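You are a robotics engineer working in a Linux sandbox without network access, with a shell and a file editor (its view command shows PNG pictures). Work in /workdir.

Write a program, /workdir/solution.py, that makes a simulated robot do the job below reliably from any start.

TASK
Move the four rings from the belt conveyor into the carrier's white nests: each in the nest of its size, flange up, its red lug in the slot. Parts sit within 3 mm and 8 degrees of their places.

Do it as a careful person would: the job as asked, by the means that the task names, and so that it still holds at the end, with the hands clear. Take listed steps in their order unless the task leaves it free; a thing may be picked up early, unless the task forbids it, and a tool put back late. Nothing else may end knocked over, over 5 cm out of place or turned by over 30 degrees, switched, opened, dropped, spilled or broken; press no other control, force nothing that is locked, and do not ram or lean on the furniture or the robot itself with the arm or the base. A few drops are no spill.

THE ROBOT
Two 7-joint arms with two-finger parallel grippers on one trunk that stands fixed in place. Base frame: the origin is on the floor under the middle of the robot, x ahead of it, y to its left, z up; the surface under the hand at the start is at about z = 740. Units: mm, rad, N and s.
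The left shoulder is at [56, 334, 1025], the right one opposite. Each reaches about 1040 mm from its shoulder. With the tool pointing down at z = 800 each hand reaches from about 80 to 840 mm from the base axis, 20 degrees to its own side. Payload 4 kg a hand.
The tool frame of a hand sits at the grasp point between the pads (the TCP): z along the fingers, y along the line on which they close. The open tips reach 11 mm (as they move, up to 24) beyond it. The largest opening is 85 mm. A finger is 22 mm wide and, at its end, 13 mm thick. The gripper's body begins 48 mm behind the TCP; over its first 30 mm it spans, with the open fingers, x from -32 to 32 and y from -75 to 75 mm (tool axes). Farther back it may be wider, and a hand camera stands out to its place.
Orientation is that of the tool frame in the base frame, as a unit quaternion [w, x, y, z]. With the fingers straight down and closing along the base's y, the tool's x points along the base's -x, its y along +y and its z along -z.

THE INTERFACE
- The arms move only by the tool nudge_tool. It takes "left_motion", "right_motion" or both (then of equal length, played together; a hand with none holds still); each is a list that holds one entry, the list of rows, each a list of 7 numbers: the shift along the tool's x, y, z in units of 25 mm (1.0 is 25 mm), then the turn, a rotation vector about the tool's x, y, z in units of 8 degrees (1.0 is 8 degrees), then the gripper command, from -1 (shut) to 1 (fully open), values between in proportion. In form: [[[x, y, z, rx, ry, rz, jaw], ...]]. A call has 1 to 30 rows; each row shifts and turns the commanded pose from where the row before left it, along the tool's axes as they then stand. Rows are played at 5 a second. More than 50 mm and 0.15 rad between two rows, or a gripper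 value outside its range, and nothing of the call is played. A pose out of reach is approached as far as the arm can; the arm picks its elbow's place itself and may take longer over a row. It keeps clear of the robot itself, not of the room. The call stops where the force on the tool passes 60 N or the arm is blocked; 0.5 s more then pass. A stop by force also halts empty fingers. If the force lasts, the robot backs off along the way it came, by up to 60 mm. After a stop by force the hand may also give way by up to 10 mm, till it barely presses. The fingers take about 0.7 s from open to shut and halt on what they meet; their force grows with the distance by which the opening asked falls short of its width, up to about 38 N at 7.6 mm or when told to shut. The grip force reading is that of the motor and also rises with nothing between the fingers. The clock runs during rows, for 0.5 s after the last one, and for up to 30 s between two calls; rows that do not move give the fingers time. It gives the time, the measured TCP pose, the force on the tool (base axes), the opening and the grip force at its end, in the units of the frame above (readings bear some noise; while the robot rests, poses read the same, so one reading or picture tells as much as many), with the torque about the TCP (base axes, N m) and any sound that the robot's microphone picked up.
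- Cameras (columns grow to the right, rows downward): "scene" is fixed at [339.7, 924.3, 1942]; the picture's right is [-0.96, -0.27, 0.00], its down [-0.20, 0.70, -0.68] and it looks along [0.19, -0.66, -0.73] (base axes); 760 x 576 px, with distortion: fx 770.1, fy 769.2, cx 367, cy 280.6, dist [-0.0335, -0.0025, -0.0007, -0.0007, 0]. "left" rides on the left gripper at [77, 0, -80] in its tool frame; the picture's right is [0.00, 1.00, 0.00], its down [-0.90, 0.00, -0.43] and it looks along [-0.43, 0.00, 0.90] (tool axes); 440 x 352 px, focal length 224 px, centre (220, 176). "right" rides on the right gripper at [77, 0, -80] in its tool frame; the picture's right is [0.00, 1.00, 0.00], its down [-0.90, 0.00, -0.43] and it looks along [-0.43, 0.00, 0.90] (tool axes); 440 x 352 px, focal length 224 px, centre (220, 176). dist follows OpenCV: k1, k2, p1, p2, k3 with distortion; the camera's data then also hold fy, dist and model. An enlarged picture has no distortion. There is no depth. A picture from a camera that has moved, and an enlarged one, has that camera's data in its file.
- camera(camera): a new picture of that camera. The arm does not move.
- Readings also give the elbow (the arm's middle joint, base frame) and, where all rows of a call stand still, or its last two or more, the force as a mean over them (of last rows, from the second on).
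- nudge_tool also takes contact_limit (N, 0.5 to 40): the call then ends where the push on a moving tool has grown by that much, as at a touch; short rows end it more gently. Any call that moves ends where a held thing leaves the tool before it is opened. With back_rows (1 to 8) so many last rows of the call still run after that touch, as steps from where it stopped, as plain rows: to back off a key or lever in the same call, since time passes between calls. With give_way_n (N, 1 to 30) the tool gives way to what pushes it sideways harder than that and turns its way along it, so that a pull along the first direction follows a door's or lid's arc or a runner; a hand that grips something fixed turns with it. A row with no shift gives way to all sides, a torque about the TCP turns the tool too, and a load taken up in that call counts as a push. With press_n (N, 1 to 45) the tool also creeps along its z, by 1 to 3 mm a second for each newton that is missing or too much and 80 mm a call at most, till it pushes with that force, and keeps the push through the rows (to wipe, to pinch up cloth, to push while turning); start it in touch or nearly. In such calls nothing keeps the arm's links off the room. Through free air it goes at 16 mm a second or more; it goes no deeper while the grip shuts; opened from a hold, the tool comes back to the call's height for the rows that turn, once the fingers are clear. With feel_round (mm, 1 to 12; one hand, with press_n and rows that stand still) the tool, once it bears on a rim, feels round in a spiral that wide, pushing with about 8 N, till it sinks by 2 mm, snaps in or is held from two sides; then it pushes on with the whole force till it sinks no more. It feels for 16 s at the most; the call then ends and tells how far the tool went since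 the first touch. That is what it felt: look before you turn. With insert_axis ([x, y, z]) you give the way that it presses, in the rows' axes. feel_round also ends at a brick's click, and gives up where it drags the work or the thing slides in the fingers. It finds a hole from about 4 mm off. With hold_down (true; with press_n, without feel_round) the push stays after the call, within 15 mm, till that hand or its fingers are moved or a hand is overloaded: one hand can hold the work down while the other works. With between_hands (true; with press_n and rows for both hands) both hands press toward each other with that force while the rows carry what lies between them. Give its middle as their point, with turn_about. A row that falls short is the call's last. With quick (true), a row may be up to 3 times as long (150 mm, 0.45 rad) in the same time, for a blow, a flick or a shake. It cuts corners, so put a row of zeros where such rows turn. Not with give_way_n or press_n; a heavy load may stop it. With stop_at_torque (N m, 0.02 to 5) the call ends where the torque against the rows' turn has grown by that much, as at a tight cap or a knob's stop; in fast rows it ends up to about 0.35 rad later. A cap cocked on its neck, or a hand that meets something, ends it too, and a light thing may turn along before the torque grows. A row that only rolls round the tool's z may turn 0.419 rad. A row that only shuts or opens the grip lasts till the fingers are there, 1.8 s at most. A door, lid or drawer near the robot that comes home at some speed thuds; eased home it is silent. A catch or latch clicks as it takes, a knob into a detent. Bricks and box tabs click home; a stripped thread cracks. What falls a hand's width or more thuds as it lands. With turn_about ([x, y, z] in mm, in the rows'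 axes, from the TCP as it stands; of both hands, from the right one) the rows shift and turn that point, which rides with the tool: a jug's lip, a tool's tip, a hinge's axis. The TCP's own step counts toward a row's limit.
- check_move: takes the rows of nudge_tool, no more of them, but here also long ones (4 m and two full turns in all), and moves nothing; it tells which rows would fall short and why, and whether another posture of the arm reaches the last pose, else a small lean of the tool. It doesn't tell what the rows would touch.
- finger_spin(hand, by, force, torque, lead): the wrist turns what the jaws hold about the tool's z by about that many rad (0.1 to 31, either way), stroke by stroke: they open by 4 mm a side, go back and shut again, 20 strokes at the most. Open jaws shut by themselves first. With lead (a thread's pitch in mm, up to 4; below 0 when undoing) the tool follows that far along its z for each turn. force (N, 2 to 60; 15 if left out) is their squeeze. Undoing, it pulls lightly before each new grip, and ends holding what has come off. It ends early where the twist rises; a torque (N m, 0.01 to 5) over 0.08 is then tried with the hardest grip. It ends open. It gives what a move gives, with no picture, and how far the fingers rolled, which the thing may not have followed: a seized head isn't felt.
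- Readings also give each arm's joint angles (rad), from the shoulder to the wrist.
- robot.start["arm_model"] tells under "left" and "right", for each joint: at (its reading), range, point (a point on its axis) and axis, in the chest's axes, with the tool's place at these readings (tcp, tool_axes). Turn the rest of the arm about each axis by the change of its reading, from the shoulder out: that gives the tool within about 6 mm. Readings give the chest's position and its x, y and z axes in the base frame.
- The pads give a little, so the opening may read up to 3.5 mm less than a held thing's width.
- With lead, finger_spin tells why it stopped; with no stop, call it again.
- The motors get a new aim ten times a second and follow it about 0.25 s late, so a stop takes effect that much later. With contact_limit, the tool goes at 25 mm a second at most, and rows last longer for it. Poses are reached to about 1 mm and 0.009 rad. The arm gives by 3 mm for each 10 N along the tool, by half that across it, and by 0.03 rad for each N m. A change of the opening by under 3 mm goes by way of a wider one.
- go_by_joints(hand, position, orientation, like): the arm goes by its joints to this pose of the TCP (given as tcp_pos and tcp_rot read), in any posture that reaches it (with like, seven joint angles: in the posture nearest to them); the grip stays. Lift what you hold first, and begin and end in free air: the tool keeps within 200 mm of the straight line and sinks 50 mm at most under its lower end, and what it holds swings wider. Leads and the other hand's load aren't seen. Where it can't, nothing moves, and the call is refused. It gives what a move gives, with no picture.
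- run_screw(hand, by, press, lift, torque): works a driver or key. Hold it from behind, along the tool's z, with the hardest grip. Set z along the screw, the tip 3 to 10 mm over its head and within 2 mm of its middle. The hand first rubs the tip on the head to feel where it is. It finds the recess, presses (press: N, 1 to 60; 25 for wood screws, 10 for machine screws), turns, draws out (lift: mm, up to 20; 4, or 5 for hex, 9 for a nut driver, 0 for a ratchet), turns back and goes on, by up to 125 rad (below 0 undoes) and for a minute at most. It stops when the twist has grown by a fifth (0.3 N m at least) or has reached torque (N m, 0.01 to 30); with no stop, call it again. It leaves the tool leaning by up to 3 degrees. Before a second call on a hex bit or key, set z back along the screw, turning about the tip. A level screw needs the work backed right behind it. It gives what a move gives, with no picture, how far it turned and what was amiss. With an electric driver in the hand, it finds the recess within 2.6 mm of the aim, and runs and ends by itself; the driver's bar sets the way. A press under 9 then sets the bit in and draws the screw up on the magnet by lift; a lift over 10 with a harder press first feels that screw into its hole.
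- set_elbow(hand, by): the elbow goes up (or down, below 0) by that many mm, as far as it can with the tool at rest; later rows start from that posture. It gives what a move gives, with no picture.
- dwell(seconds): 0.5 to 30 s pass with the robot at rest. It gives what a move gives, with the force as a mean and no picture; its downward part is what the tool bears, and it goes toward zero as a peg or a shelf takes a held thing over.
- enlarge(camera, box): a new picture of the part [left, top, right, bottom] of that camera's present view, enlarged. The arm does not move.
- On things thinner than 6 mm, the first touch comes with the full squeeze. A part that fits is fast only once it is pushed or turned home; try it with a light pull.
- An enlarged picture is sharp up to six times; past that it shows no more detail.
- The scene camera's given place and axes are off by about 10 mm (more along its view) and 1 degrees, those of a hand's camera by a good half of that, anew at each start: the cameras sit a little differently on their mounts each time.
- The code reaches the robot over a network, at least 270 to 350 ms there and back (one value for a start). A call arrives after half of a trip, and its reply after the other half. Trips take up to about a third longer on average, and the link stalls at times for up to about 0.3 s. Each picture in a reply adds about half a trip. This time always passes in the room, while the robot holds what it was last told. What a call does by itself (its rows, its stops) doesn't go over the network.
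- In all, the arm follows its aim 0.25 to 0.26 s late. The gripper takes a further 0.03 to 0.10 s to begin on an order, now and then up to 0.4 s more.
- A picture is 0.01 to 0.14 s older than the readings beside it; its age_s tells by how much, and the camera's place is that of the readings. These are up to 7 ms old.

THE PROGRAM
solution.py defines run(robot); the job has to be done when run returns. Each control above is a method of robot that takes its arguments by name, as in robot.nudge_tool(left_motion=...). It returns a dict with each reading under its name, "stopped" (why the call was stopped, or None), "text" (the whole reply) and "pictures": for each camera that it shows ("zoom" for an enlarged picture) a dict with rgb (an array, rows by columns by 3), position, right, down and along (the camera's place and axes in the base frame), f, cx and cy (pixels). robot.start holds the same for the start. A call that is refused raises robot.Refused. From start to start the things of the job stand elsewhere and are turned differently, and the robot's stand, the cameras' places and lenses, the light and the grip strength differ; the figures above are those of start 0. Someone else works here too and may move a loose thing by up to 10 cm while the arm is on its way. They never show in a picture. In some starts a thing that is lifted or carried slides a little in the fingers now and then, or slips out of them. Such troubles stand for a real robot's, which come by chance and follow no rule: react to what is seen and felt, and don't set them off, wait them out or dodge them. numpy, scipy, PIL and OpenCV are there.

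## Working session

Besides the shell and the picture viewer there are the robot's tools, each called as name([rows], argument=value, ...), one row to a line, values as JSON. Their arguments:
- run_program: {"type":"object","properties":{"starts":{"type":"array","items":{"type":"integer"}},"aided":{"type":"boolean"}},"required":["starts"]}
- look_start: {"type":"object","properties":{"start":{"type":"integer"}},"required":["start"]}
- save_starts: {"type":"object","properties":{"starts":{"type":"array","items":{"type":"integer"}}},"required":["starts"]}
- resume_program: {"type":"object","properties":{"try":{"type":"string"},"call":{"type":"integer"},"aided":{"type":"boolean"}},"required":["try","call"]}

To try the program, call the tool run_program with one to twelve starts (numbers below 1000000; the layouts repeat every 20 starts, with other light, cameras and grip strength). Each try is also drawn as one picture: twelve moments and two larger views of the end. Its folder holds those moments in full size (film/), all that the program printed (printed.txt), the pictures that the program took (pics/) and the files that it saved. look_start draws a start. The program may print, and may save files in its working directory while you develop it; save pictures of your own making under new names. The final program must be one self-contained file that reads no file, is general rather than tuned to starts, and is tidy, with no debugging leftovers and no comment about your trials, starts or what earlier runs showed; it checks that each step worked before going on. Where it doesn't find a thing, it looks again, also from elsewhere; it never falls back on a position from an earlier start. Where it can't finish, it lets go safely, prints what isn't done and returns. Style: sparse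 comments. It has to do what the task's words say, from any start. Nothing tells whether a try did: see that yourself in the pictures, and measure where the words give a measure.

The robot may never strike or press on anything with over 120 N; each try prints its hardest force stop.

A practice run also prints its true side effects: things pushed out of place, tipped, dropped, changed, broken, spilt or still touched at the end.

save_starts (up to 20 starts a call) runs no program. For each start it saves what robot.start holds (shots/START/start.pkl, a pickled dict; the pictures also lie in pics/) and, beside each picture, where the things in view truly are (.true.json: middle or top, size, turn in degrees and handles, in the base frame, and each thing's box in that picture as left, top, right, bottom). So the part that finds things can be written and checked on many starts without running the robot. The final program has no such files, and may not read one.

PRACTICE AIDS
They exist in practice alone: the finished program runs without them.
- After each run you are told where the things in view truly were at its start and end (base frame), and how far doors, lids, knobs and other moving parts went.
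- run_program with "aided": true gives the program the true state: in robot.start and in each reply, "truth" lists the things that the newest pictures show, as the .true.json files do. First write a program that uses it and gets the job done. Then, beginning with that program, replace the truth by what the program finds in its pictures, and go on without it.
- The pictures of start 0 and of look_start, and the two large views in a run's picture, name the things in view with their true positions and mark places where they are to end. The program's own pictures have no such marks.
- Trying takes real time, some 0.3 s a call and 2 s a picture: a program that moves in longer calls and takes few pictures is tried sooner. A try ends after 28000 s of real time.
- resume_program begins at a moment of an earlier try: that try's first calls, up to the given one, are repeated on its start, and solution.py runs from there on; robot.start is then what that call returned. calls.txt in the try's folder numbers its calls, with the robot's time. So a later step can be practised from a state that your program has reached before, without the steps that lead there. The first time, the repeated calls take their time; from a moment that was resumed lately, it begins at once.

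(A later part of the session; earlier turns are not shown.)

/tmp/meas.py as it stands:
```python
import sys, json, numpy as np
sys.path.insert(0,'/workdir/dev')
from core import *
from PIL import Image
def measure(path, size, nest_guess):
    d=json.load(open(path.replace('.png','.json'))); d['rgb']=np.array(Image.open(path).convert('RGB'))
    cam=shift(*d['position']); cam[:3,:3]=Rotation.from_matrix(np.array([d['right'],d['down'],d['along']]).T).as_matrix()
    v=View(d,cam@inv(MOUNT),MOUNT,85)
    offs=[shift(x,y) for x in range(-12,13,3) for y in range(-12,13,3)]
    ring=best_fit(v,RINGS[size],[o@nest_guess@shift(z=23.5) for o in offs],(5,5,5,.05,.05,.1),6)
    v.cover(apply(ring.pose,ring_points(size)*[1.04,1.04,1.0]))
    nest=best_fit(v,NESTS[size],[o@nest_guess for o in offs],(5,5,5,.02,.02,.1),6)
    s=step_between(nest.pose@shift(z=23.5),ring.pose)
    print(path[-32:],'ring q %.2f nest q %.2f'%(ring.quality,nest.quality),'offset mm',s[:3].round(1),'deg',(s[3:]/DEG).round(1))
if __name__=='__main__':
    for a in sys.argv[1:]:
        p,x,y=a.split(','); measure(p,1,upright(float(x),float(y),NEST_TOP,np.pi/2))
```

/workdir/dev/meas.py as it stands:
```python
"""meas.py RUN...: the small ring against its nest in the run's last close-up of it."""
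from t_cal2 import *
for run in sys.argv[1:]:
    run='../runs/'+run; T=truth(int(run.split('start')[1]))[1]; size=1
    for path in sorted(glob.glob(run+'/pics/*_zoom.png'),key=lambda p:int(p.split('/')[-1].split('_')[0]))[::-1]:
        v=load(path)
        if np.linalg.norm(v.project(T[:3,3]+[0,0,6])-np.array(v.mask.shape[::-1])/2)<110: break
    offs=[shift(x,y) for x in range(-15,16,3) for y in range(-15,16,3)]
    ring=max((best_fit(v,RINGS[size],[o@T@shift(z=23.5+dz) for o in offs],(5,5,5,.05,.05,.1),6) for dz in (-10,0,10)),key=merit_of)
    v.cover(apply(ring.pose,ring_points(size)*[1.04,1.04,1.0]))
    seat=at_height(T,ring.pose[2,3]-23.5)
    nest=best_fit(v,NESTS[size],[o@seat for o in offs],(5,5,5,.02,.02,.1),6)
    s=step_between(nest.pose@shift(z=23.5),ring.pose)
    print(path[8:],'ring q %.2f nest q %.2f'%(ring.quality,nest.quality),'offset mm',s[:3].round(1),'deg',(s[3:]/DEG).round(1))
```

run_program(starts=[700,701,702,703,704,705,706,707,708,709,710,711])

```text
start 700: the program ran to its end; ended at 305 s after 130 calls; force stops 0; side effects: none; picture: runs/039_start700/film.png
truly, at the start (base frame, mm): smallest lugged ring middle [657.0, -218.0, 817.0], turned 7.0 degrees; small lugged ring middle [687.0, 227.0, 817.0], turned 119.0 degrees; large lugged ring middle [677.0, 130.0, 817.0], turned -101.0 degrees; largest lugged ring middle [669.0, -18.0, 817.0], turned 110.0 degrees; nest carrier middle [505.0, -100.0, 751.0], turned -90.0 degrees
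truly, at the end (base frame, mm): smallest lugged ring middle [506.0, -50.0, 769.0], turned 0.0 degrees; small lugged ring middle [506.0, -249.0, 769.0], turned 90.0 degrees; large lugged ring middle [505.0, 49.0, 769.0], turned -90.0 degrees; largest lugged ring middle [503.0, -150.0, 769.0], turned 180.0 degrees; nest carrier middle [505.0, -100.0, 751.0], turned -90.0 degrees
All four rings are in their nests.

start 701: the program ran to its end; ended at 392 s after 139 calls; force stops 0; side effects: none; picture: runs/039_start701/film.png
truly, at the start (base frame, mm): smallest lugged ring middle [558.0, 91.0, 817.0], turned -27.0 degrees; small lugged ring middle [556.0, 428.0, 817.0], turned 41.0 degrees; large lugged ring middle [559.0, -39.0, 817.0], turned -70.0 degrees; largest lugged ring middle [570.0, 191.0, 817.0], turned -91.0 degrees; nest carrier middle [405.0, 100.0, 751.0], turned -90.0 degrees; leaflet middle [764.0, 230.0, 873.0], turned -95.0 degrees; two-way radio middle [830.0, -100.0, 832.0], turned -80.0 degrees
truly, at the end (base frame, mm): smallest lugged ring middle [406.0, 151.0, 769.0], turned 0.0 degrees; small lugged ring middle [405.0, -48.0, 769.0], turned 90.0 degrees; large lugged ring middle [405.0, 248.0, 769.0], turned -90.0 degrees; largest lugged ring middle [403.0, 50.0, 769.0], turned 179.0 degrees; nest carrier middle [405.0, 100.0, 751.0], turned -90.0 degrees
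All four rings are in their nests.

start 702: the program ran to its end; ended at 309 s after 129 calls; force stops 0; side effects: none; picture: runs/039_start702/film.png
truly, at the start (base frame, mm): smallest lugged ring middle [630.0, -445.0, 817.0], turned 95.0 degrees; small lugged ring middle [606.0, 222.0, 817.0], turned -151.0 degrees; large lugged ring middle [632.0, -363.0, 817.0], turned 135.0 degrees; largest lugged ring middle [619.0, -166.0, 817.0], turned 27.0 degrees; nest carrier middle [455.0, -100.0, 751.0], turned -90.0 degrees; leaflet middle [853.0, 18.0, 873.0], turned -83.0 degrees
truly, at the end (base frame, mm): smallest lugged ring middle [457.0, -50.0, 769.0], turned 0.0 degrees; small lugged ring middle [456.0, -248.0, 769.0], turned 91.0 degrees; large lugged ring middle [455.0, 48.0, 769.0], turned -90.0 degrees; largest lugged ring middle [453.0, -150.0, 769.0], turned 180.0 degrees; nest carrier middle [455.0, -100.0, 751.0], turned -90.0 degrees
All four rings are in their nests.

start 703: the program ran to its end; ended at 417 s after 127 calls; force stops 0; side effects: none; picture: runs/039_start703/film.png
truly, at the start (base frame, mm): smallest lugged ring middle [641.0, -349.0, 817.0], turned -155.0 degrees; small lugged ring middle [635.0, 217.0, 817.0], turned 154.0 degrees; large lugged ring middle [617.0, -160.0, 817.0], turned 84.0 degrees; largest lugged ring middle [617.0, 48.0, 817.0], turned 108.0 degrees; nest carrier middle [455.0, -50.0, 751.0], turned -90.0 degrees
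truly, at the end (base frame, mm): smallest lugged ring middle [456.0, 0.0, 769.0], turned 0.0 degrees; small lugged ring middle [455.0, -199.0, 769.0], turned 90.0 degrees; large lugged ring middle [454.0, 98.0, 769.0], turned -90.0 degrees; largest lugged ring middle [453.0, -99.0, 769.0], turned 180.0 degrees; nest carrier middle [455.0, -50.0, 751.0], turned -90.0 degrees
All four rings are in their nests.

start 704: the program ran to its end; ended at 320 s after 128 calls; force stops 0; side effects: none; picture: runs/039_start704/film.png
truly, at the start (base frame, mm): smallest lugged ring middle [604.0, -167.0, 817.0], turned 145.0 degrees; small lugged ring middle [624.0, 288.0, 817.0], turned 52.0 degrees; large lugged ring middle [620.0, 103.0, 817.0], turned -150.0 degrees; largest lugged ring middle [613.0, 2.0, 817.0], turned 94.0 degrees; nest carrier middle [455.0, 0.0, 751.0], turned -90.0 degrees; leaflet middle [831.0, 125.0, 873.0], turned -100.0 degrees
truly, at the end (base frame, mm): smallest lugged ring middle [457.0, 51.0, 769.0], turned 0.0 degrees; small lugged ring middle [455.0, -149.0, 769.0], turned 90.0 degrees; large lugged ring middle [455.0, 148.0, 769.0], turned -90.0 degrees; largest lugged ring middle [453.0, -50.0, 769.0], turned 179.0 degrees; nest carrier middle [455.0, 0.0, 751.0], turned -90.0 degrees
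All four rings are in their nests.

start 705: the program ran to its end; ended at 343 s after 125 calls; force stops 0; side effects: none; picture: runs/039_start705/film.png
truly, at the start (base frame, mm): smallest lugged ring middle [596.0, -224.0, 817.0], turned -125.0 degrees; small lugged ring middle [600.0, 125.0, 817.0], turned -87.0 degrees; large lugged ring middle [637.0, -122.0, 817.0], turned 86.0 degrees; largest lugged ring middle [609.0, -27.0, 817.0], turned 129.0 degrees; nest carrier middle [455.0, -50.0, 751.0], turned -90.0 degrees; leaflet middle [837.0, 76.0, 873.0], turned -98.0 degrees; two-way radio middle [880.0, -250.0, 832.0], turned -80.0 degrees
truly, at the end (base frame, mm): smallest lugged ring middle [457.0, 1.0, 769.0], turned 0.0 degrees; small lugged ring middle [455.0, -199.0, 769.0], turned 90.0 degrees; large lugged ring middle [456.0, 99.0, 769.0], turned -91.0 degrees; largest lugged ring middle [454.0, -100.0, 769.0], turned 180.0 degrees; nest carrier middle [455.0, -50.0, 751.0], turned -90.0 degrees
All four rings are in their nests.

start 706: the program ran to its end; ended at 341 s after 141 calls; force stops 0; side effects: none; picture: runs/039_start706/film.png
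truly, at the start (base frame, mm): smallest lugged ring middle [598.0, -184.0, 817.0], turned 78.0 degrees; small lugged ring middle [610.0, 260.0, 817.0], turned 23.0 degrees; large lugged ring middle [614.0, -295.0, 817.0], turned 135.0 degrees; largest lugged ring middle [625.0, 33.0, 817.0], turned -57.0 degrees; nest carrier middle [455.0, 50.0, 751.0], turned -90.0 degrees; leaflet middle [904.0, 240.0, 873.0], turned -90.0 degrees; two-way radio middle [880.0, -150.0, 832.0], turned -80.0 degrees
truly, at the end (base frame, mm): smallest lugged ring middle [457.0, 100.0, 769.0], turned 0.0 degrees; small lugged ring middle [455.0, -98.0, 769.0], turned 90.0 degrees; large lugged ring middle [454.0, 198.0, 769.0], turned -90.0 degrees; largest lugged ring middle [453.0, 1.0, 769.0], turned -180.0 degrees; nest carrier middle [455.0, 50.0, 751.0], turned -90.0 degrees
smallest ring: it is no longer where it was
All four rings are in their nests.

start 707: the program ran to its end; ended at 359 s after 133 calls; force stops 0; side effects: none; picture: runs/039_start707/film.png
truly, at the start (base frame, mm): smallest lugged ring middle [603.0, -66.0, 817.0], turned 141.0 degrees; small lugged ring middle [628.0, 278.0, 817.0], turned -100.0 degrees; large lugged ring middle [635.0, -194.0, 817.0], turned -132.0 degrees; largest lugged ring middle [614.0, 167.0, 817.0], turned -94.0 degrees; nest carrier middle [455.0, -50.0, 751.0], turned -90.0 degrees; leaflet middle [854.0, 11.0, 873.0], turned -88.0 degrees; two-way radio middle [880.0, -250.0, 832.0], turned -80.0 degrees
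truly, at the end (base frame, mm): smallest lugged ring middle [457.0, 0.0, 769.0], turned 0.0 degrees; small lugged ring middle [455.0, -198.0, 769.0], turned 91.0 degrees; large lugged ring middle [455.0, 98.0, 769.0], turned -91.0 degrees; largest lugged ring middle [453.0, -100.0, 769.0], turned -180.0 degrees; nest carrier middle [455.0, -50.0, 751.0], turned -90.0 degrees
All four rings are in their nests.

start 708: the program ran to its end; ended at 312 s after 126 calls; force stops 0; side effects: none; picture: runs/039_start708/film.png
truly, at the start (base frame, mm): smallest lugged ring middle [702.0, -268.0, 817.0], turned -178.0 degrees; small lugged ring middle [709.0, 43.0, 817.0], turned -25.0 degrees; large lugged ring middle [724.0, -46.0, 817.0], turned -25.0 degrees; largest lugged ring middle [725.0, 283.0, 817.0], turned -73.0 degrees; nest carrier middle [555.0, 50.0, 751.0], turned -90.0 degrees
truly, at the end (base frame, mm): smallest lugged ring middle [557.0, 101.0, 769.0], turned 0.0 degrees; small lugged ring middle [555.0, -98.0, 769.0], turned 90.0 degrees; large lugged ring middle [556.0, 199.0, 769.0], turned -90.0 degrees; largest lugged ring middle [554.0, 0.0, 769.0], turned 180.0 degrees; nest carrier middle [555.0, 50.0, 751.0], turned -90.0 degrees
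All four rings are in their nests.

start 709: the program ran to its end; ended at 392 s after 152 calls; force stops 0; side effects: none; picture: runs/039_start709/film.png
truly, at the start (base frame, mm): smallest lugged ring middle [591.0, -174.0, 817.0], turned -51.0 degrees; small lugged ring middle [555.0, 294.0, 817.0], turned -161.0 degrees; large lugged ring middle [571.0, -57.0, 817.0], turned -82.0 degrees; largest lugged ring middle [574.0, 138.0, 817.0], turned -50.0 degrees; nest carrier middle [405.0, 0.0, 751.0], turned -90.0 degrees; leaflet middle [852.0, 173.0, 873.0], turned -90.0 degrees
truly, at the end (base frame, mm): smallest lugged ring middle [407.0, 51.0, 769.0], turned 0.0 degrees; small lugged ring middle [405.0, -148.0, 769.0], turned 90.0 degrees; large lugged ring middle [405.0, 148.0, 769.0], turned -91.0 degrees; largest lugged ring middle [404.0, -50.0, 769.0], turned 180.0 degrees; nest carrier middle [405.0, 0.0, 751.0], turned -90.0 degrees
smallest ring: it slipped out of the fingers
All four rings are in their nests.

start 710: the program ran to its end; ended at 345 s after 124 calls; force stops 0; side effects: none; picture: runs/039_start710/film.png
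truly, at the start (base frame, mm): smallest lugged ring middle [666.0, -196.0, 817.0], turned 168.0 degrees; small lugged ring middle [651.0, 175.0, 817.0], turned -19.0 degrees; large lugged ring middle [678.0, -36.0, 817.0], turned 127.0 degrees; largest lugged ring middle [681.0, 273.0, 817.0], turned 54.0 degrees; nest carrier middle [505.0, 0.0, 751.0], turned -90.0 degrees
truly, at the end (base frame, mm): smallest lugged ring middle [507.0, 50.0, 769.0], turned 0.0 degrees; small lugged ring middle [505.0, -148.0, 769.0], turned 90.0 degrees; large lugged ring middle [505.0, 148.0, 769.0], turned -91.0 degrees; largest lugged ring middle [504.0, -50.0, 769.0], turned 179.0 degrees; nest carrier middle [505.0, 0.0, 751.0], turned -90.0 degrees
All four rings are in their nests.

start 711: the program ran to its end; ended at 900 s after 339 calls; force stops 0; side effects: none; picture: runs/039_start711/film.png
truly, at the start (base frame, mm): smallest lugged ring middle [721.0, -413.0, 817.0], turned 7.0 degrees; small lugged ring middle [729.0, 76.0, 817.0], turned -150.0 degrees; large lugged ring middle [722.0, -279.0, 817.0], turned -73.0 degrees; largest lugged ring middle [719.0, -55.0, 817.0], turned -69.0 degrees; nest carrier middle [555.0, -100.0, 751.0], turned -90.0 degrees
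truly, at the end (base frame, mm): smallest lugged ring middle [556.0, -49.0, 769.0], turned -1.0 degrees; large lugged ring middle [556.0, 49.0, 769.0], turned -90.0 degrees; largest lugged ring middle [554.0, -149.0, 769.0], turned -180.0 degrees; nest carrier middle [555.0, -100.0, 751.0], turned -90.0 degrees
small ring: it slipped out of the fingers
small ring: it slipped out of the fingers
small ring: it slipped out of the fingers
small ring: it slipped out of the fingers
large ring: it slipped out of the fingers
small ring: its nest isn't to be seen
All four rings are in their nests.
```

```bash
cd /workdir/dev; cp ../solution.py final_v6.py; python3 meas.py 039_start711
```

```text
039_start711/pics/379_zoom.png ring q 0.79 nest q 0.50 offset mm [-0.  -0.5 -0.5] deg [-0.3 -0.4  0.7]
```

View /workdir/runs/039_start711/film.png

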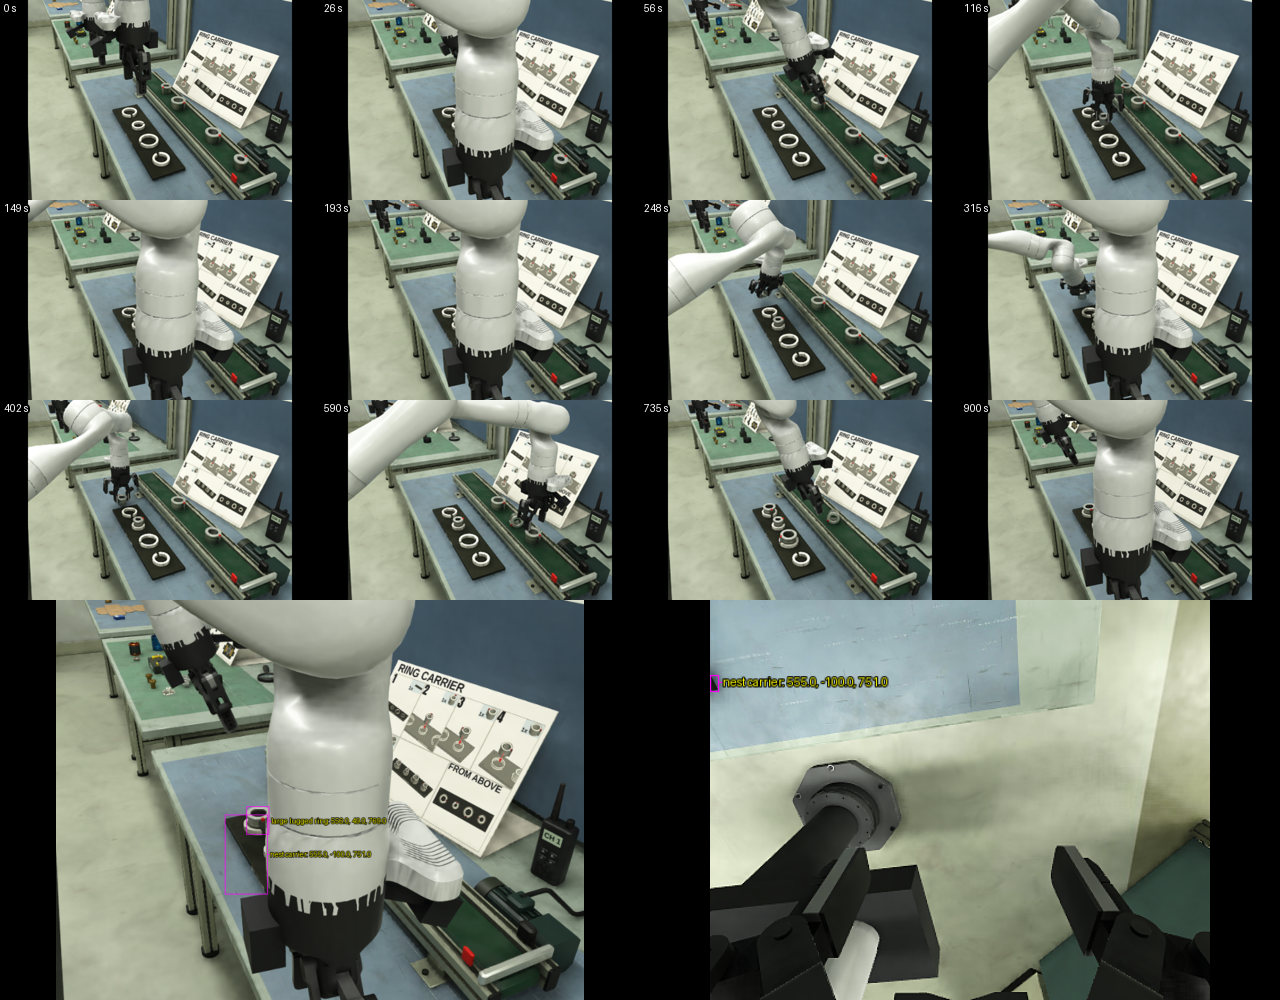

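run_program(starts=[712,713,714,715,716,717,718,719,720,721,722,723])

```text
start 712: the program ran to its end; ended at 1894 s after 767 calls; force stops 0; side effects: none; picture: runs/040_start712/film.png
truly, at the start (base frame, mm): smallest lugged ring middle [639.0, -289.0, 817.0], turned -154.0 degrees; small lugged ring middle [601.0, 119.0, 817.0], turned 25.0 degrees; large lugged ring middle [626.0, -195.0, 817.0], turned -18.0 degrees; largest lugged ring middle [633.0, -79.0, 818.0], turned 25.0 degrees; nest carrier middle [455.0, -100.0, 751.0], turned -90.0 degrees; leaflet middle [823.0, 103.0, 873.0], turned -100.0 degrees
truly, at the end (base frame, mm): smallest lugged ring middle [456.0, -50.0, 769.0], turned 0.0 degrees; small lugged ring middle [620.0, -247.0, 817.0], turned -39.0 degrees; large lugged ring middle [455.0, 48.0, 769.0], turned -89.0 degrees; largest lugged ring middle [453.0, -150.0, 769.0], turned 180.0 degrees; nest carrier middle [455.0, -100.0, 751.0], turned -90.0 degrees
small ring: its nest isn't to be seen
small ring: it doesn't go into its nest
small ring: it doesn't go into its nest
small ring: it doesn't go into its nest
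small ring: it doesn't go into its nest
carrier: no empty nest is to be seen
small ring: it doesn't go into its nest
carrier: no empty nest is to be seen
small ring: it doesn't go into its nest
carrier: no empty nest is to be seen
small ring: it doesn't go into its nest
carrier: no empty nest is to be seen
small ring: it doesn't go into its nest
carrier: no empty nest is to be seen
small ring: it doesn't go into its nest
carrier: no empty nest is to be seen
Not in their nests: small.

start 713: the program ran to its end; ended at 650 s after 224 calls; force stops 0; side effects: none; picture: runs/040_start713/film.png
truly, at the start (base frame, mm): smallest lugged ring middle [559.0, -158.0, 817.0], turned -175.0 degrees; small lugged ring middle [564.0, 188.0, 817.0], turned 133.0 degrees; large lugged ring middle [552.0, -83.0, 817.0], turned 138.0 degrees; largest lugged ring middle [569.0, 81.0, 817.0], turned 110.0 degrees; nest carrier middle [405.0, 0.0, 751.0], turned -90.0 degrees; two-way radio middle [830.0, -200.0, 832.0], turned -80.0 degrees; leaflet middle [819.0, 138.0, 873.0], turned -95.0 degrees
truly, at the end (base frame, mm): smallest lugged ring middle [407.0, 50.0, 769.0], turned 2.0 degrees; small lugged ring middle [405.0, -148.0, 769.0], turned 91.0 degrees; large lugged ring middle [405.0, 149.0, 769.0], turned -90.0 degrees; largest lugged ring middle [403.0, -50.0, 769.0], turned -180.0 degrees; nest carrier middle [405.0, 0.0, 751.0], turned -90.0 degrees
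smallest ring: it slipped out of the fingers
smallest ring: it slipped out of the fingers
All four rings are in their nests.

start 714: the program ran to its end; ended at 351 s after 127 calls; force stops 0; side effects: none; picture: runs/040_start714/film.png
truly, at the start (base frame, mm): smallest lugged ring middle [631.0, -375.0, 817.0], turned -28.0 degrees; small lugged ring middle [611.0, 259.0, 817.0], turned -103.0 degrees; large lugged ring middle [636.0, -219.0, 817.0], turned -173.0 degrees; largest lugged ring middle [619.0, -54.0, 817.0], turned -52.0 degrees; nest carrier middle [455.0, -50.0, 751.0], turned -90.0 degrees; two-way radio middle [880.0, -250.0, 832.0], turned -80.0 degrees; leaflet middle [841.0, 88.0, 873.0], turned -83.0 degrees
truly, at the end (base frame, mm): smallest lugged ring middle [456.0, 1.0, 769.0], turned 0.0 degrees; small lugged ring middle [456.0, -199.0, 769.0], turned 90.0 degrees; large lugged ring middle [455.0, 99.0, 769.0], turned -89.0 degrees; largest lugged ring middle [455.0, -100.0, 769.0], turned 180.0 degrees; nest carrier middle [455.0, -50.0, 751.0], turned -90.0 degrees
small ring: it is no longer where it was
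All four rings are in their nests.

start 715: the program ran to its end; ended at 347 s after 132 calls; force stops 0; side effects: none; picture: runs/040_start715/film.png
truly, at the start (base frame, mm): smallest lugged ring middle [551.0, -382.0, 817.0], turned 160.0 degrees; small lugged ring middle [569.0, 100.0, 817.0], turned -168.0 degrees; large lugged ring middle [555.0, -148.0, 817.0], turned -150.0 degrees; largest lugged ring middle [579.0, -33.0, 817.0], turned 148.0 degrees; leaflet middle [782.0, 181.0, 873.0], turned -93.0 degrees; nest carrier middle [405.0, -50.0, 751.0], turned -90.0 degrees; two-way radio middle [830.0, -250.0, 832.0], turned -80.0 degrees
truly, at the end (base frame, mm): smallest lugged ring middle [406.0, 0.0, 769.0], turned 0.0 degrees; small lugged ring middle [405.0, -198.0, 769.0], turned 90.0 degrees; large lugged ring middle [405.0, 98.0, 769.0], turned -90.0 degrees; largest lugged ring middle [403.0, -99.0, 769.0], turned -180.0 degrees; nest carrier middle [405.0, -50.0, 751.0], turned -90.0 degrees
All four rings are in their nests.

start 716: the program ran to its end; ended at 370 s after 128 calls; force stops 0; side effects: none; picture: runs/040_start716/film.png
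truly, at the start (base frame, mm): smallest lugged ring middle [671.0, -266.0, 817.0], turned 88.0 degrees; small lugged ring middle [662.0, 136.0, 817.0], turned 52.0 degrees; large lugged ring middle [684.0, -85.0, 817.0], turned 130.0 degrees; largest lugged ring middle [666.0, 39.0, 817.0], turned 109.0 degrees; nest carrier middle [505.0, -50.0, 751.0], turned -90.0 degrees
truly, at the end (base frame, mm): smallest lugged ring middle [507.0, 0.0, 769.0], turned 0.0 degrees; small lugged ring middle [505.0, -198.0, 769.0], turned 90.0 degrees; large lugged ring middle [505.0, 98.0, 769.0], turned -90.0 degrees; largest lugged ring middle [504.0, -100.0, 769.0], turned -180.0 degrees; nest carrier middle [505.0, -50.0, 751.0], turned -90.0 degrees
All four rings are in their nests.

start 717: the program ran to its end; ended at 386 s after 136 calls; force stops 0; side effects: none; picture: runs/040_start717/film.png
truly, at the start (base frame, mm): smallest lugged ring middle [626.0, -115.0, 817.0], turned 103.0 degrees; small lugged ring middle [610.0, 339.0, 817.0], turned -33.0 degrees; large lugged ring middle [622.0, 8.0, 817.0], turned 107.0 degrees; largest lugged ring middle [629.0, 161.0, 817.0], turned 119.0 degrees; nest carrier middle [455.0, 0.0, 751.0], turned -90.0 degrees; leaflet middle [831.0, 264.0, 873.0], turned -104.0 degrees
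truly, at the end (base frame, mm): smallest lugged ring middle [456.0, 50.0, 769.0], turned 0.0 degrees; small lugged ring middle [456.0, -149.0, 769.0], turned 91.0 degrees; large lugged ring middle [456.0, 149.0, 769.0], turned -92.0 degrees; largest lugged ring middle [453.0, -50.0, 769.0], turned 180.0 degrees; nest carrier middle [455.0, 0.0, 751.0], turned -90.0 degrees
All four rings are in their nests.

start 718: the program ran to its end; ended at 399 s after 130 calls; force stops 0; side effects: none; picture: runs/040_start718/film.png
truly, at the start (base frame, mm): smallest lugged ring middle [577.0, -315.0, 817.0], turned 83.0 degrees; small lugged ring middle [569.0, 107.0, 817.0], turned -85.0 degrees; large lugged ring middle [571.0, -63.0, 817.0], turned -48.0 degrees; largest lugged ring middle [569.0, 32.0, 817.0], turned 110.0 degrees; leaflet middle [764.0, 65.0, 873.0], turned -97.0 degrees; nest carrier middle [405.0, -50.0, 751.0], turned -90.0 degrees; two-way radio middle [830.0, -250.0, 832.0], turned -80.0 degrees
truly, at the end (base frame, mm): smallest lugged ring middle [406.0, 0.0, 769.0], turned 1.0 degrees; small lugged ring middle [406.0, -198.0, 769.0], turned 91.0 degrees; large lugged ring middle [405.0, 98.0, 769.0], turned -91.0 degrees; largest lugged ring middle [403.0, -100.0, 769.0], turned 179.0 degrees; nest carrier middle [405.0, -50.0, 751.0], turned -90.0 degrees
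All four rings are in their nests.

start 719: the program ran to its end; ended at 393 s after 134 calls; force stops 0; side effects: none; picture: runs/040_start719/film.png
truly, at the start (base frame, mm): smallest lugged ring middle [558.0, -234.0, 817.0], turned 75.0 degrees; small lugged ring middle [559.0, 322.0, 817.0], turned 98.0 degrees; large lugged ring middle [554.0, -90.0, 817.0], turned 48.0 degrees; largest lugged ring middle [570.0, 71.0, 817.0], turned -1.0 degrees; nest carrier middle [405.0, 50.0, 751.0], turned -90.0 degrees; leaflet middle [810.0, 256.0, 873.0], turned -85.0 degrees; two-way radio middle [830.0, -150.0, 832.0], turned -80.0 degrees
truly, at the end (base frame, mm): smallest lugged ring middle [407.0, 100.0, 769.0], turned -1.0 degrees; small lugged ring middle [405.0, -98.0, 769.0], turned 89.0 degrees; large lugged ring middle [405.0, 198.0, 769.0], turned -90.0 degrees; largest lugged ring middle [403.0, 0.0, 769.0], turned -180.0 degrees; nest carrier middle [405.0, 50.0, 751.0], turned -90.0 degrees
All four rings are in their nests.

start 720: the program ran to its end; ended at 336 s after 120 calls; force stops 0; side effects: none; picture: runs/040_start720/film.png
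truly, at the start (base frame, mm): smallest lugged ring middle [657.0, -218.0, 817.0], turned 7.0 degrees; small lugged ring middle [687.0, 227.0, 817.0], turned 119.0 degrees; large lugged ring middle [677.0, 130.0, 817.0], turned -101.0 degrees; largest lugged ring middle [669.0, -18.0, 817.0], turned 110.0 degrees; nest carrier middle [505.0, -100.0, 751.0], turned -90.0 degrees; leaflet middle [908.0, 153.0, 873.0], turned -103.0 degrees
truly, at the end (base frame, mm): smallest lugged ring middle [507.0, -49.0, 769.0], turned 1.0 degrees; small lugged ring middle [505.0, -249.0, 769.0], turned 90.0 degrees; large lugged ring middle [505.0, 48.0, 769.0], turned -91.0 degrees; largest lugged ring middle [503.0, -150.0, 769.0], turned -180.0 degrees; nest carrier middle [505.0, -100.0, 751.0], turned -90.0 degrees
All four rings are in their nests.

start 721: the program ran to its end; ended at 1486 s after 535 calls; force stops 0; side effects: none; picture: runs/040_start721/film.png
truly, at the start (base frame, mm): smallest lugged ring middle [558.0, 91.0, 817.0], turned -27.0 degrees; small lugged ring middle [556.0, 428.0, 817.0], turned 41.0 degrees; large lugged ring middle [559.0, -39.0, 817.0], turned -70.0 degrees; largest lugged ring middle [570.0, 191.0, 817.0], turned -91.0 degrees; nest carrier middle [405.0, 100.0, 751.0], turned -90.0 degrees; leaflet middle [764.0, 230.0, 873.0], turned -95.0 degrees
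truly, at the end (base frame, mm): smallest lugged ring middle [407.0, 150.0, 769.0], turned 0.0 degrees; small lugged ring middle [405.0, -49.0, 769.0], turned 90.0 degrees; large lugged ring middle [406.0, 249.0, 769.0], turned -91.0 degrees; largest lugged ring middle [403.0, 50.0, 769.0], turned 180.0 degrees; nest carrier middle [405.0, 100.0, 751.0], turned -90.0 degrees
smallest ring: it slipped out of the fingers
smallest ring: it isn't where it was put down
smallest ring: it slipped out of the fingers
smallest ring: it slipped out of the fingers
smallest ring: it slipped out of the fingers
small ring: it slipped out of the fingers
large ring: it slipped out of the fingers
smallest ring: it isn't between the fingers
smallest ring: it isn't between the fingers
smallest ring: it isn't between the fingers
smallest ring: it isn't between the fingers
smallest ring: it isn't between the fingers
smallest ring: it isn't between the fingers
smallest ring: it isn't between the fingers
smallest ring: it isn't between the fingers
smallest ring: it isn't between the fingers
smallest ring: it isn't between the fingers
smallest ring: it slipped out of the fingers
All four rings are in their nests.

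start 722: the program ran to its end; ended at 1057 s after 314 calls; force stops 0; side effects: none; picture: runs/040_start722/film.png
truly, at the start (base frame, mm): smallest lugged ring middle [630.0, -444.0, 817.0], turned 95.0 degrees; small lugged ring middle [606.0, 223.0, 817.0], turned -151.0 degrees; large lugged ring middle [632.0, -363.0, 817.0], turned 135.0 degrees; largest lugged ring middle [619.0, -166.0, 817.0], turned 27.0 degrees; nest carrier middle [455.0, -100.0, 751.0], turned -90.0 degrees
truly, at the end (base frame, mm): smallest lugged ring middle [644.0, -455.0, 819.0], turned 5.0 degrees; small lugged ring middle [455.0, -249.0, 769.0], turned 90.0 degrees; large lugged ring middle [456.0, 48.0, 769.0], turned -90.0 degrees; largest lugged ring middle [454.0, -150.0, 769.0], turned 180.0 degrees; nest carrier middle [455.0, -100.0, 751.0], turned -90.0 degrees
smallest ring: it slipped out of the fingers
smallest ring: the fingers can't get at it
smallest ring: the fingers can't get at it
smallest ring: the fingers can't get at it
smallest ring: the fingers can't get at it
smallest ring: the fingers can't get at it
smallest ring: the fingers can't get at it
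smallest ring: the fingers can't get at it
smallest ring: the fingers can't get at it
smallest ring: the fingers can't get at it
smallest ring: the fingers can't get at it
smallest ring: the fingers can't get at it
smallest ring: the fingers can't get at it
smallest ring: the fingers can't get at it
smallest ring: the fingers can't get at it
Not in their nests: smallest.

start 723: the program ran to its end; ended at 476 s after 195 calls; force stops 0; side effects: none; picture: runs/040_start723/film.png
truly, at the start (base frame, mm): smallest lugged ring middle [641.0, -349.0, 817.0], turned -155.0 degrees; small lugged ring middle [635.0, 217.0, 817.0], turned 154.0 degrees; large lugged ring middle [617.0, -160.0, 817.0], turned 84.0 degrees; largest lugged ring middle [617.0, 48.0, 817.0], turned 108.0 degrees; nest carrier middle [455.0, -50.0, 751.0], turned -90.0 degrees; leaflet middle [851.0, 193.0, 873.0], turned -94.0 degrees
truly, at the end (base frame, mm): smallest lugged ring middle [457.0, 0.0, 769.0], turned 0.0 degrees; small lugged ring middle [455.0, -198.0, 769.0], turned 90.0 degrees; large lugged ring middle [456.0, 99.0, 769.0], turned -91.0 degrees; largest lugged ring middle [454.0, -100.0, 769.0], turned 179.0 degrees; nest carrier middle [455.0, -50.0, 751.0], turned -90.0 degrees
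smallest ring: it slipped out of the fingers
smallest ring: it slides in the fingers
smallest ring: it slipped out of the fingers
All four rings are in their nests.
```

View /workdir/runs/040_start712/film.png

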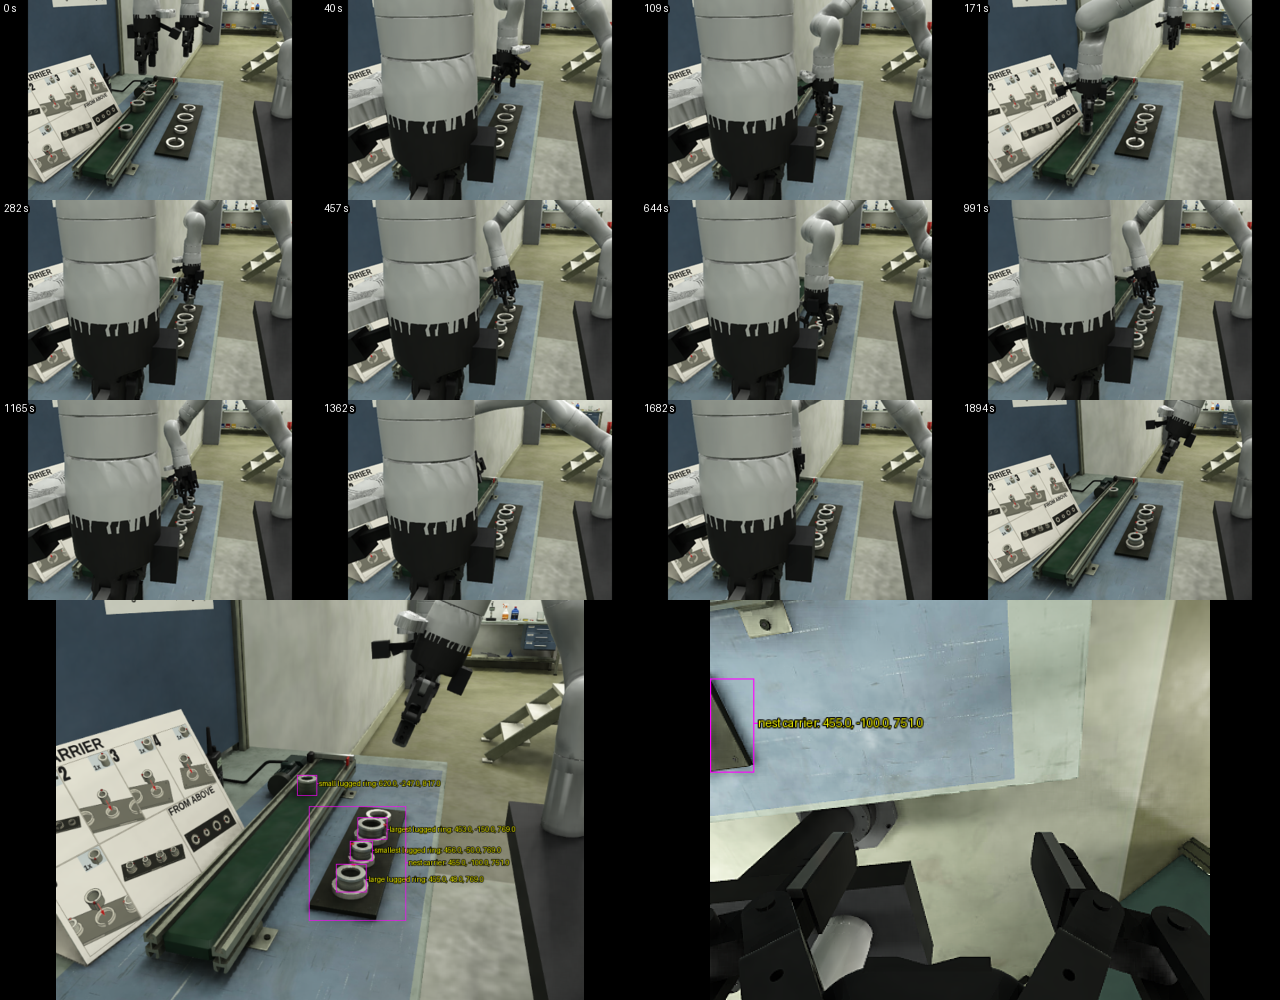

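```bash
cd /workdir/runs; ls 040_start712/pics | wc -l; ls 040_start712/pics | grep png | head -90 | tr '\n' ' '; echo; sed -n 1,150p 040_start712/calls.txt | awk '{printf "%s:%s:%s ", $1,$2,substr($4,1,3)}'; cat ../dev/t_cal2.py | head -40
```

```text
644
000_left.png 000_right.png 000_scene.png 004_left.png 007_left.png 010_left.png 013_left.png 014_zoom.png 015_zoom.png 017_left.png 022_right.png 025_right.png 027_right.png 030_right.png 031_zoom.png 033_zoom.png 035_right.png 038_right.png 039_zoom.png 044_zoom.png 048_zoom.png 055_zoom.png 057_zoom.png 060_zoom.png 063_zoom.png 067_zoom.png 071_left.png 072_zoom.png 077_zoom.png 081_zoom.png 086_zoom.png 088_zoom.png 091_zoom.png 094_zoom.png 095_zoom.png 100_zoom.png 106_zoom.png 110_right.png 111_zoom.png 112_zoom.png 113_zoom.png 115_right.png 116_zoom.png 121_zoom.png 124_zoom.png 128_zoom.png 130_zoom.png 132_zoom.png 134_zoom.png 137_zoom.png 139_zoom.png 141_zoom.png 143_zoom.png 145_zoom.png 147_zoom.png 150_zoom.png 152_zoom.png 156_zoom.png 162_zoom.png 164_right.png 165_zoom.png 166_zoom.png 167_zoom.png 170_right.png 171_zoom.png 172_zoom.png 176_zoom.png 180_zoom.png 184_zoom.png 186_zoom.png 189_zoom.png 191_zoom.png 193_zoom.png 195_zoom.png 197_zoom.png 200_zoom.png 202_zoom.png 204_zoom.png 206_zoom.png 208_zoom.png 212_zoom.png 219_zoom.png 221_right.png 222_zoom.png 223_zoom.png 224_zoom.png 226_right.png 227_zoom.png 228_zoom.png 232_zoom.png 
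1:7.6:nud 2:9.8:nud 3:10.1:cam 4:15.0:nud 5:15.4:cam 6:20.4:nud 7:20.8:cam 8:25.9:nud 9:26.2:cam 10:26.8:enl 11:28.0:enl 12:31.0:nud 13:31.3:cam 14:35.1:nud 15:40.2:nud 16:40.5:cam 17:45.4:nud 18:45.8:cam 19:50.4:nud 20:50.8:cam 21:55.3:nud 22:55.6:cam 23:56.1:enl 24:57.4:enl 25:60.4:nud 26:60.7:cam 27:69.0:nud 28:69.3:cam 29:69.8:enl 30:71.5:che 31:72.8:nud 32:75.1:nud 33:75.5:enl 34:77.2:nud 35:78.7:nud 36:80.1:nud 37:80.5:enl 38:90.8:che 39:109.3:nud 40:110.4:nud 41:110.7:enl 42:113.0:nud 43:113.4:enl 44:115.3:nud 45:115.7:enl 46:127.7:nud 47:128.1:enl 48:137.8:nud 49:139.7:nud 50:140.0:enl 51:145.6:nud 52:149.4:nud 53:149.8:cam 54:150.3:enl 55:152.1:che 56:153.4:nud 57:155.6:nud 58:156.0:enl 59:158.4:nud 60:160.1:nud 61:161.6:nud 62:162.0:enl 63:170.8:che 64:188.7:nud 65:189.1:enl 66:191.4:nud 67:191.7:enl 68:195.0:nud 69:196.9:nud 70:197.2:enl 71:206.2:nud 72:206.6:enl 73:207.8:enl 74:208.9:che 75:226.8:nud 76:229.1:nud 77:229.4:enl 78:230.5:che 79:231.9:nud 80:234.7:nud 81:236.1:nud 82:238.0:nud 83:238.3:enl 84:243.3:nud 85:247.6:nud 86:248.0:cam 87:249.5:enl 88:250.1:enl 89:250.7:enl 90:254.2:nud 91:254.5:cam 92:255.1:enl 93:256.8:che 94:258.8:nud 95:261.0:nud 96:261.4:enl 97:263.5:nud 98:265.1:nud 99:265.4:enl 100:266.5:che 101:281.9:nud 102:282.2:enl 103:284.2:nud 104:284.6:enl 105:289.3:nud 106:289.6:enl 107:291.4:nud 108:291.8:enl 109:302.0:nud 110:302.4:enl 111:305.2:nud 112:305.6:enl 113:307.5:nud 114:307.8:enl 115:310.6:nud 116:311.0:enl 117:313.6:nud 118:313.9:enl 119:315.9:nud 120:316.3:enl 121:319.6:nud 122:320.0:enl 123:328.3:nud 124:328.7:enl 125:336.2:che 126:345.6:nud 127:345.9:enl 128:347.6:che 129:349.1:nud 130:352.0:nud 131:353.6:nud 132:355.7:nud 133:356.0:enl 134:359.8:nud 135:360.2:cam 136:361.5:enl 137:362.1:enl 138:362.6:enl 139:366.5:nud 140:366.9:cam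 141:367.4:enl 142:368.9:enl 143:370.0:che 144:371.3:nud 145:373.6:nud 146:373.9:enl 147:375.4:nud 148:377.6:nud 149:379.0:nud 150:379.4:enl import sys, json, glob, re, numpy as np, pickle
import core
from core import *
from PIL import Image
np.set_printoptions(precision=1,suppress=True,linewidth=200)
CAR={}
for s in range(20):
    for c in ('scene','left','right'):
        for t in json.load(open(f'../shots/{s}/pics/000_{c}.true.json'))['things']:
            if t['name']=='nest carrier': CAR[s]=t['centre']
def truth(s):
    c=CAR[s%20]; return {k:upright(c[0],c[1]+(50,-150,150,-50)[k],NEST_TOP,(0,90,-90,180)[k]*DEG) for k in range(4)}
def load(path,err=np.eye(4)):
    d=json.load(open(path.replace('.png','.json'))); d['rgb']=np.array(Image.open(path).convert('RGB'))
    cam=shift(*d['position']); cam[:3,:3]=Rotation.from_matrix(np.array([d['right'],d['down'],d['along']]).T).as_matrix()
    return View(d,cam@inv(MOUNT),MOUNT@err,85)
def calpics(run,side):
    out=[]
    for p in sorted(glob.glob(f'{run}/pics/*_{side}.png'))[1:22]:
        d=json.load(open(p.replace('.png','.json')))
        if abs(d['along'][2]+0.903)<0.015 and abs(d['position'][2]-982)<7: out.append(p)
    return out[:3]
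ls=core.least_squares; last={}
def spy(f,x):
    r=ls(f,x); last['rms']=round(float(np.sqrt(np.mean(r.fun**2))),2); last['max']=round(float(abs(r.x).max()),1); return r
core.least_squares=spy
def cal(views,pool):
    S=[(v,spot_nests(v)) for v in views]
    pool+=[g for _,G in S for g in G]
    nests=rank_nests(pool)
    S=[(v,fit_nests(v,G,nests)) for v,G in S]
    S=[(v,f) for v,f in S if len(f)>1]
    return (calibrate(S,nests) if len(S)>1 else None),''.join(str(len(f)) for _,f in S)
def false(pool,T): return [(g.pose[:2,3].round().tolist(),round(float(g.quality),2)) for g in pool if not any(agree(g.pose,t) for t in T.values())]
if __name__=='__main__':
    part=int(sys.argv[1]); rng=np.random.default_rng(part)
    for run in sorted(glob.glob('../runs/02[5-8]_*'))[part::2]:
        s=int(run.split('start')[1]); T=truth(s); errs={k:np.eye(4) for k in ('left','right')}; out=f'{s}'
        for stress in (0,1):
            pool=[g for side in errs for g in spot_nests(load(f'{run}/pics/000_{side}.png',errs[side]))]
```

```bash
cd /workdir/dev; cat > mont.py <<'EOF'
"""mont.py RUN cols n... -> /tmp/m.png"""
import sys, glob
from PIL import Image, ImageDraw
run, cols, ns = sys.argv[1], int(sys.argv[2]), sys.argv[3:]
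W,H=440,352
im=Image.new('RGB',(W*cols,H*((len(ns)+cols-1)//cols)))
for i,n in enumerate(ns):
    p=glob.glob(f'/workdir/runs/{run}/pics/{int(n):03d}_*.png')[0]
    t=Image.open(p).convert('RGB').resize((W,H)); ImageDraw.Draw(t).text((4,4),p.split('/')[-1],fill=(255,255,0))
    im.paste(t,(W*(i%cols),H*(i//cols)))
im.save('/tmp/m.png')
EOF
python3 mont.py 040_start712 4 086 088 091 094 128 130 132 134 137 139 141 143
```

```text
(no output)
```

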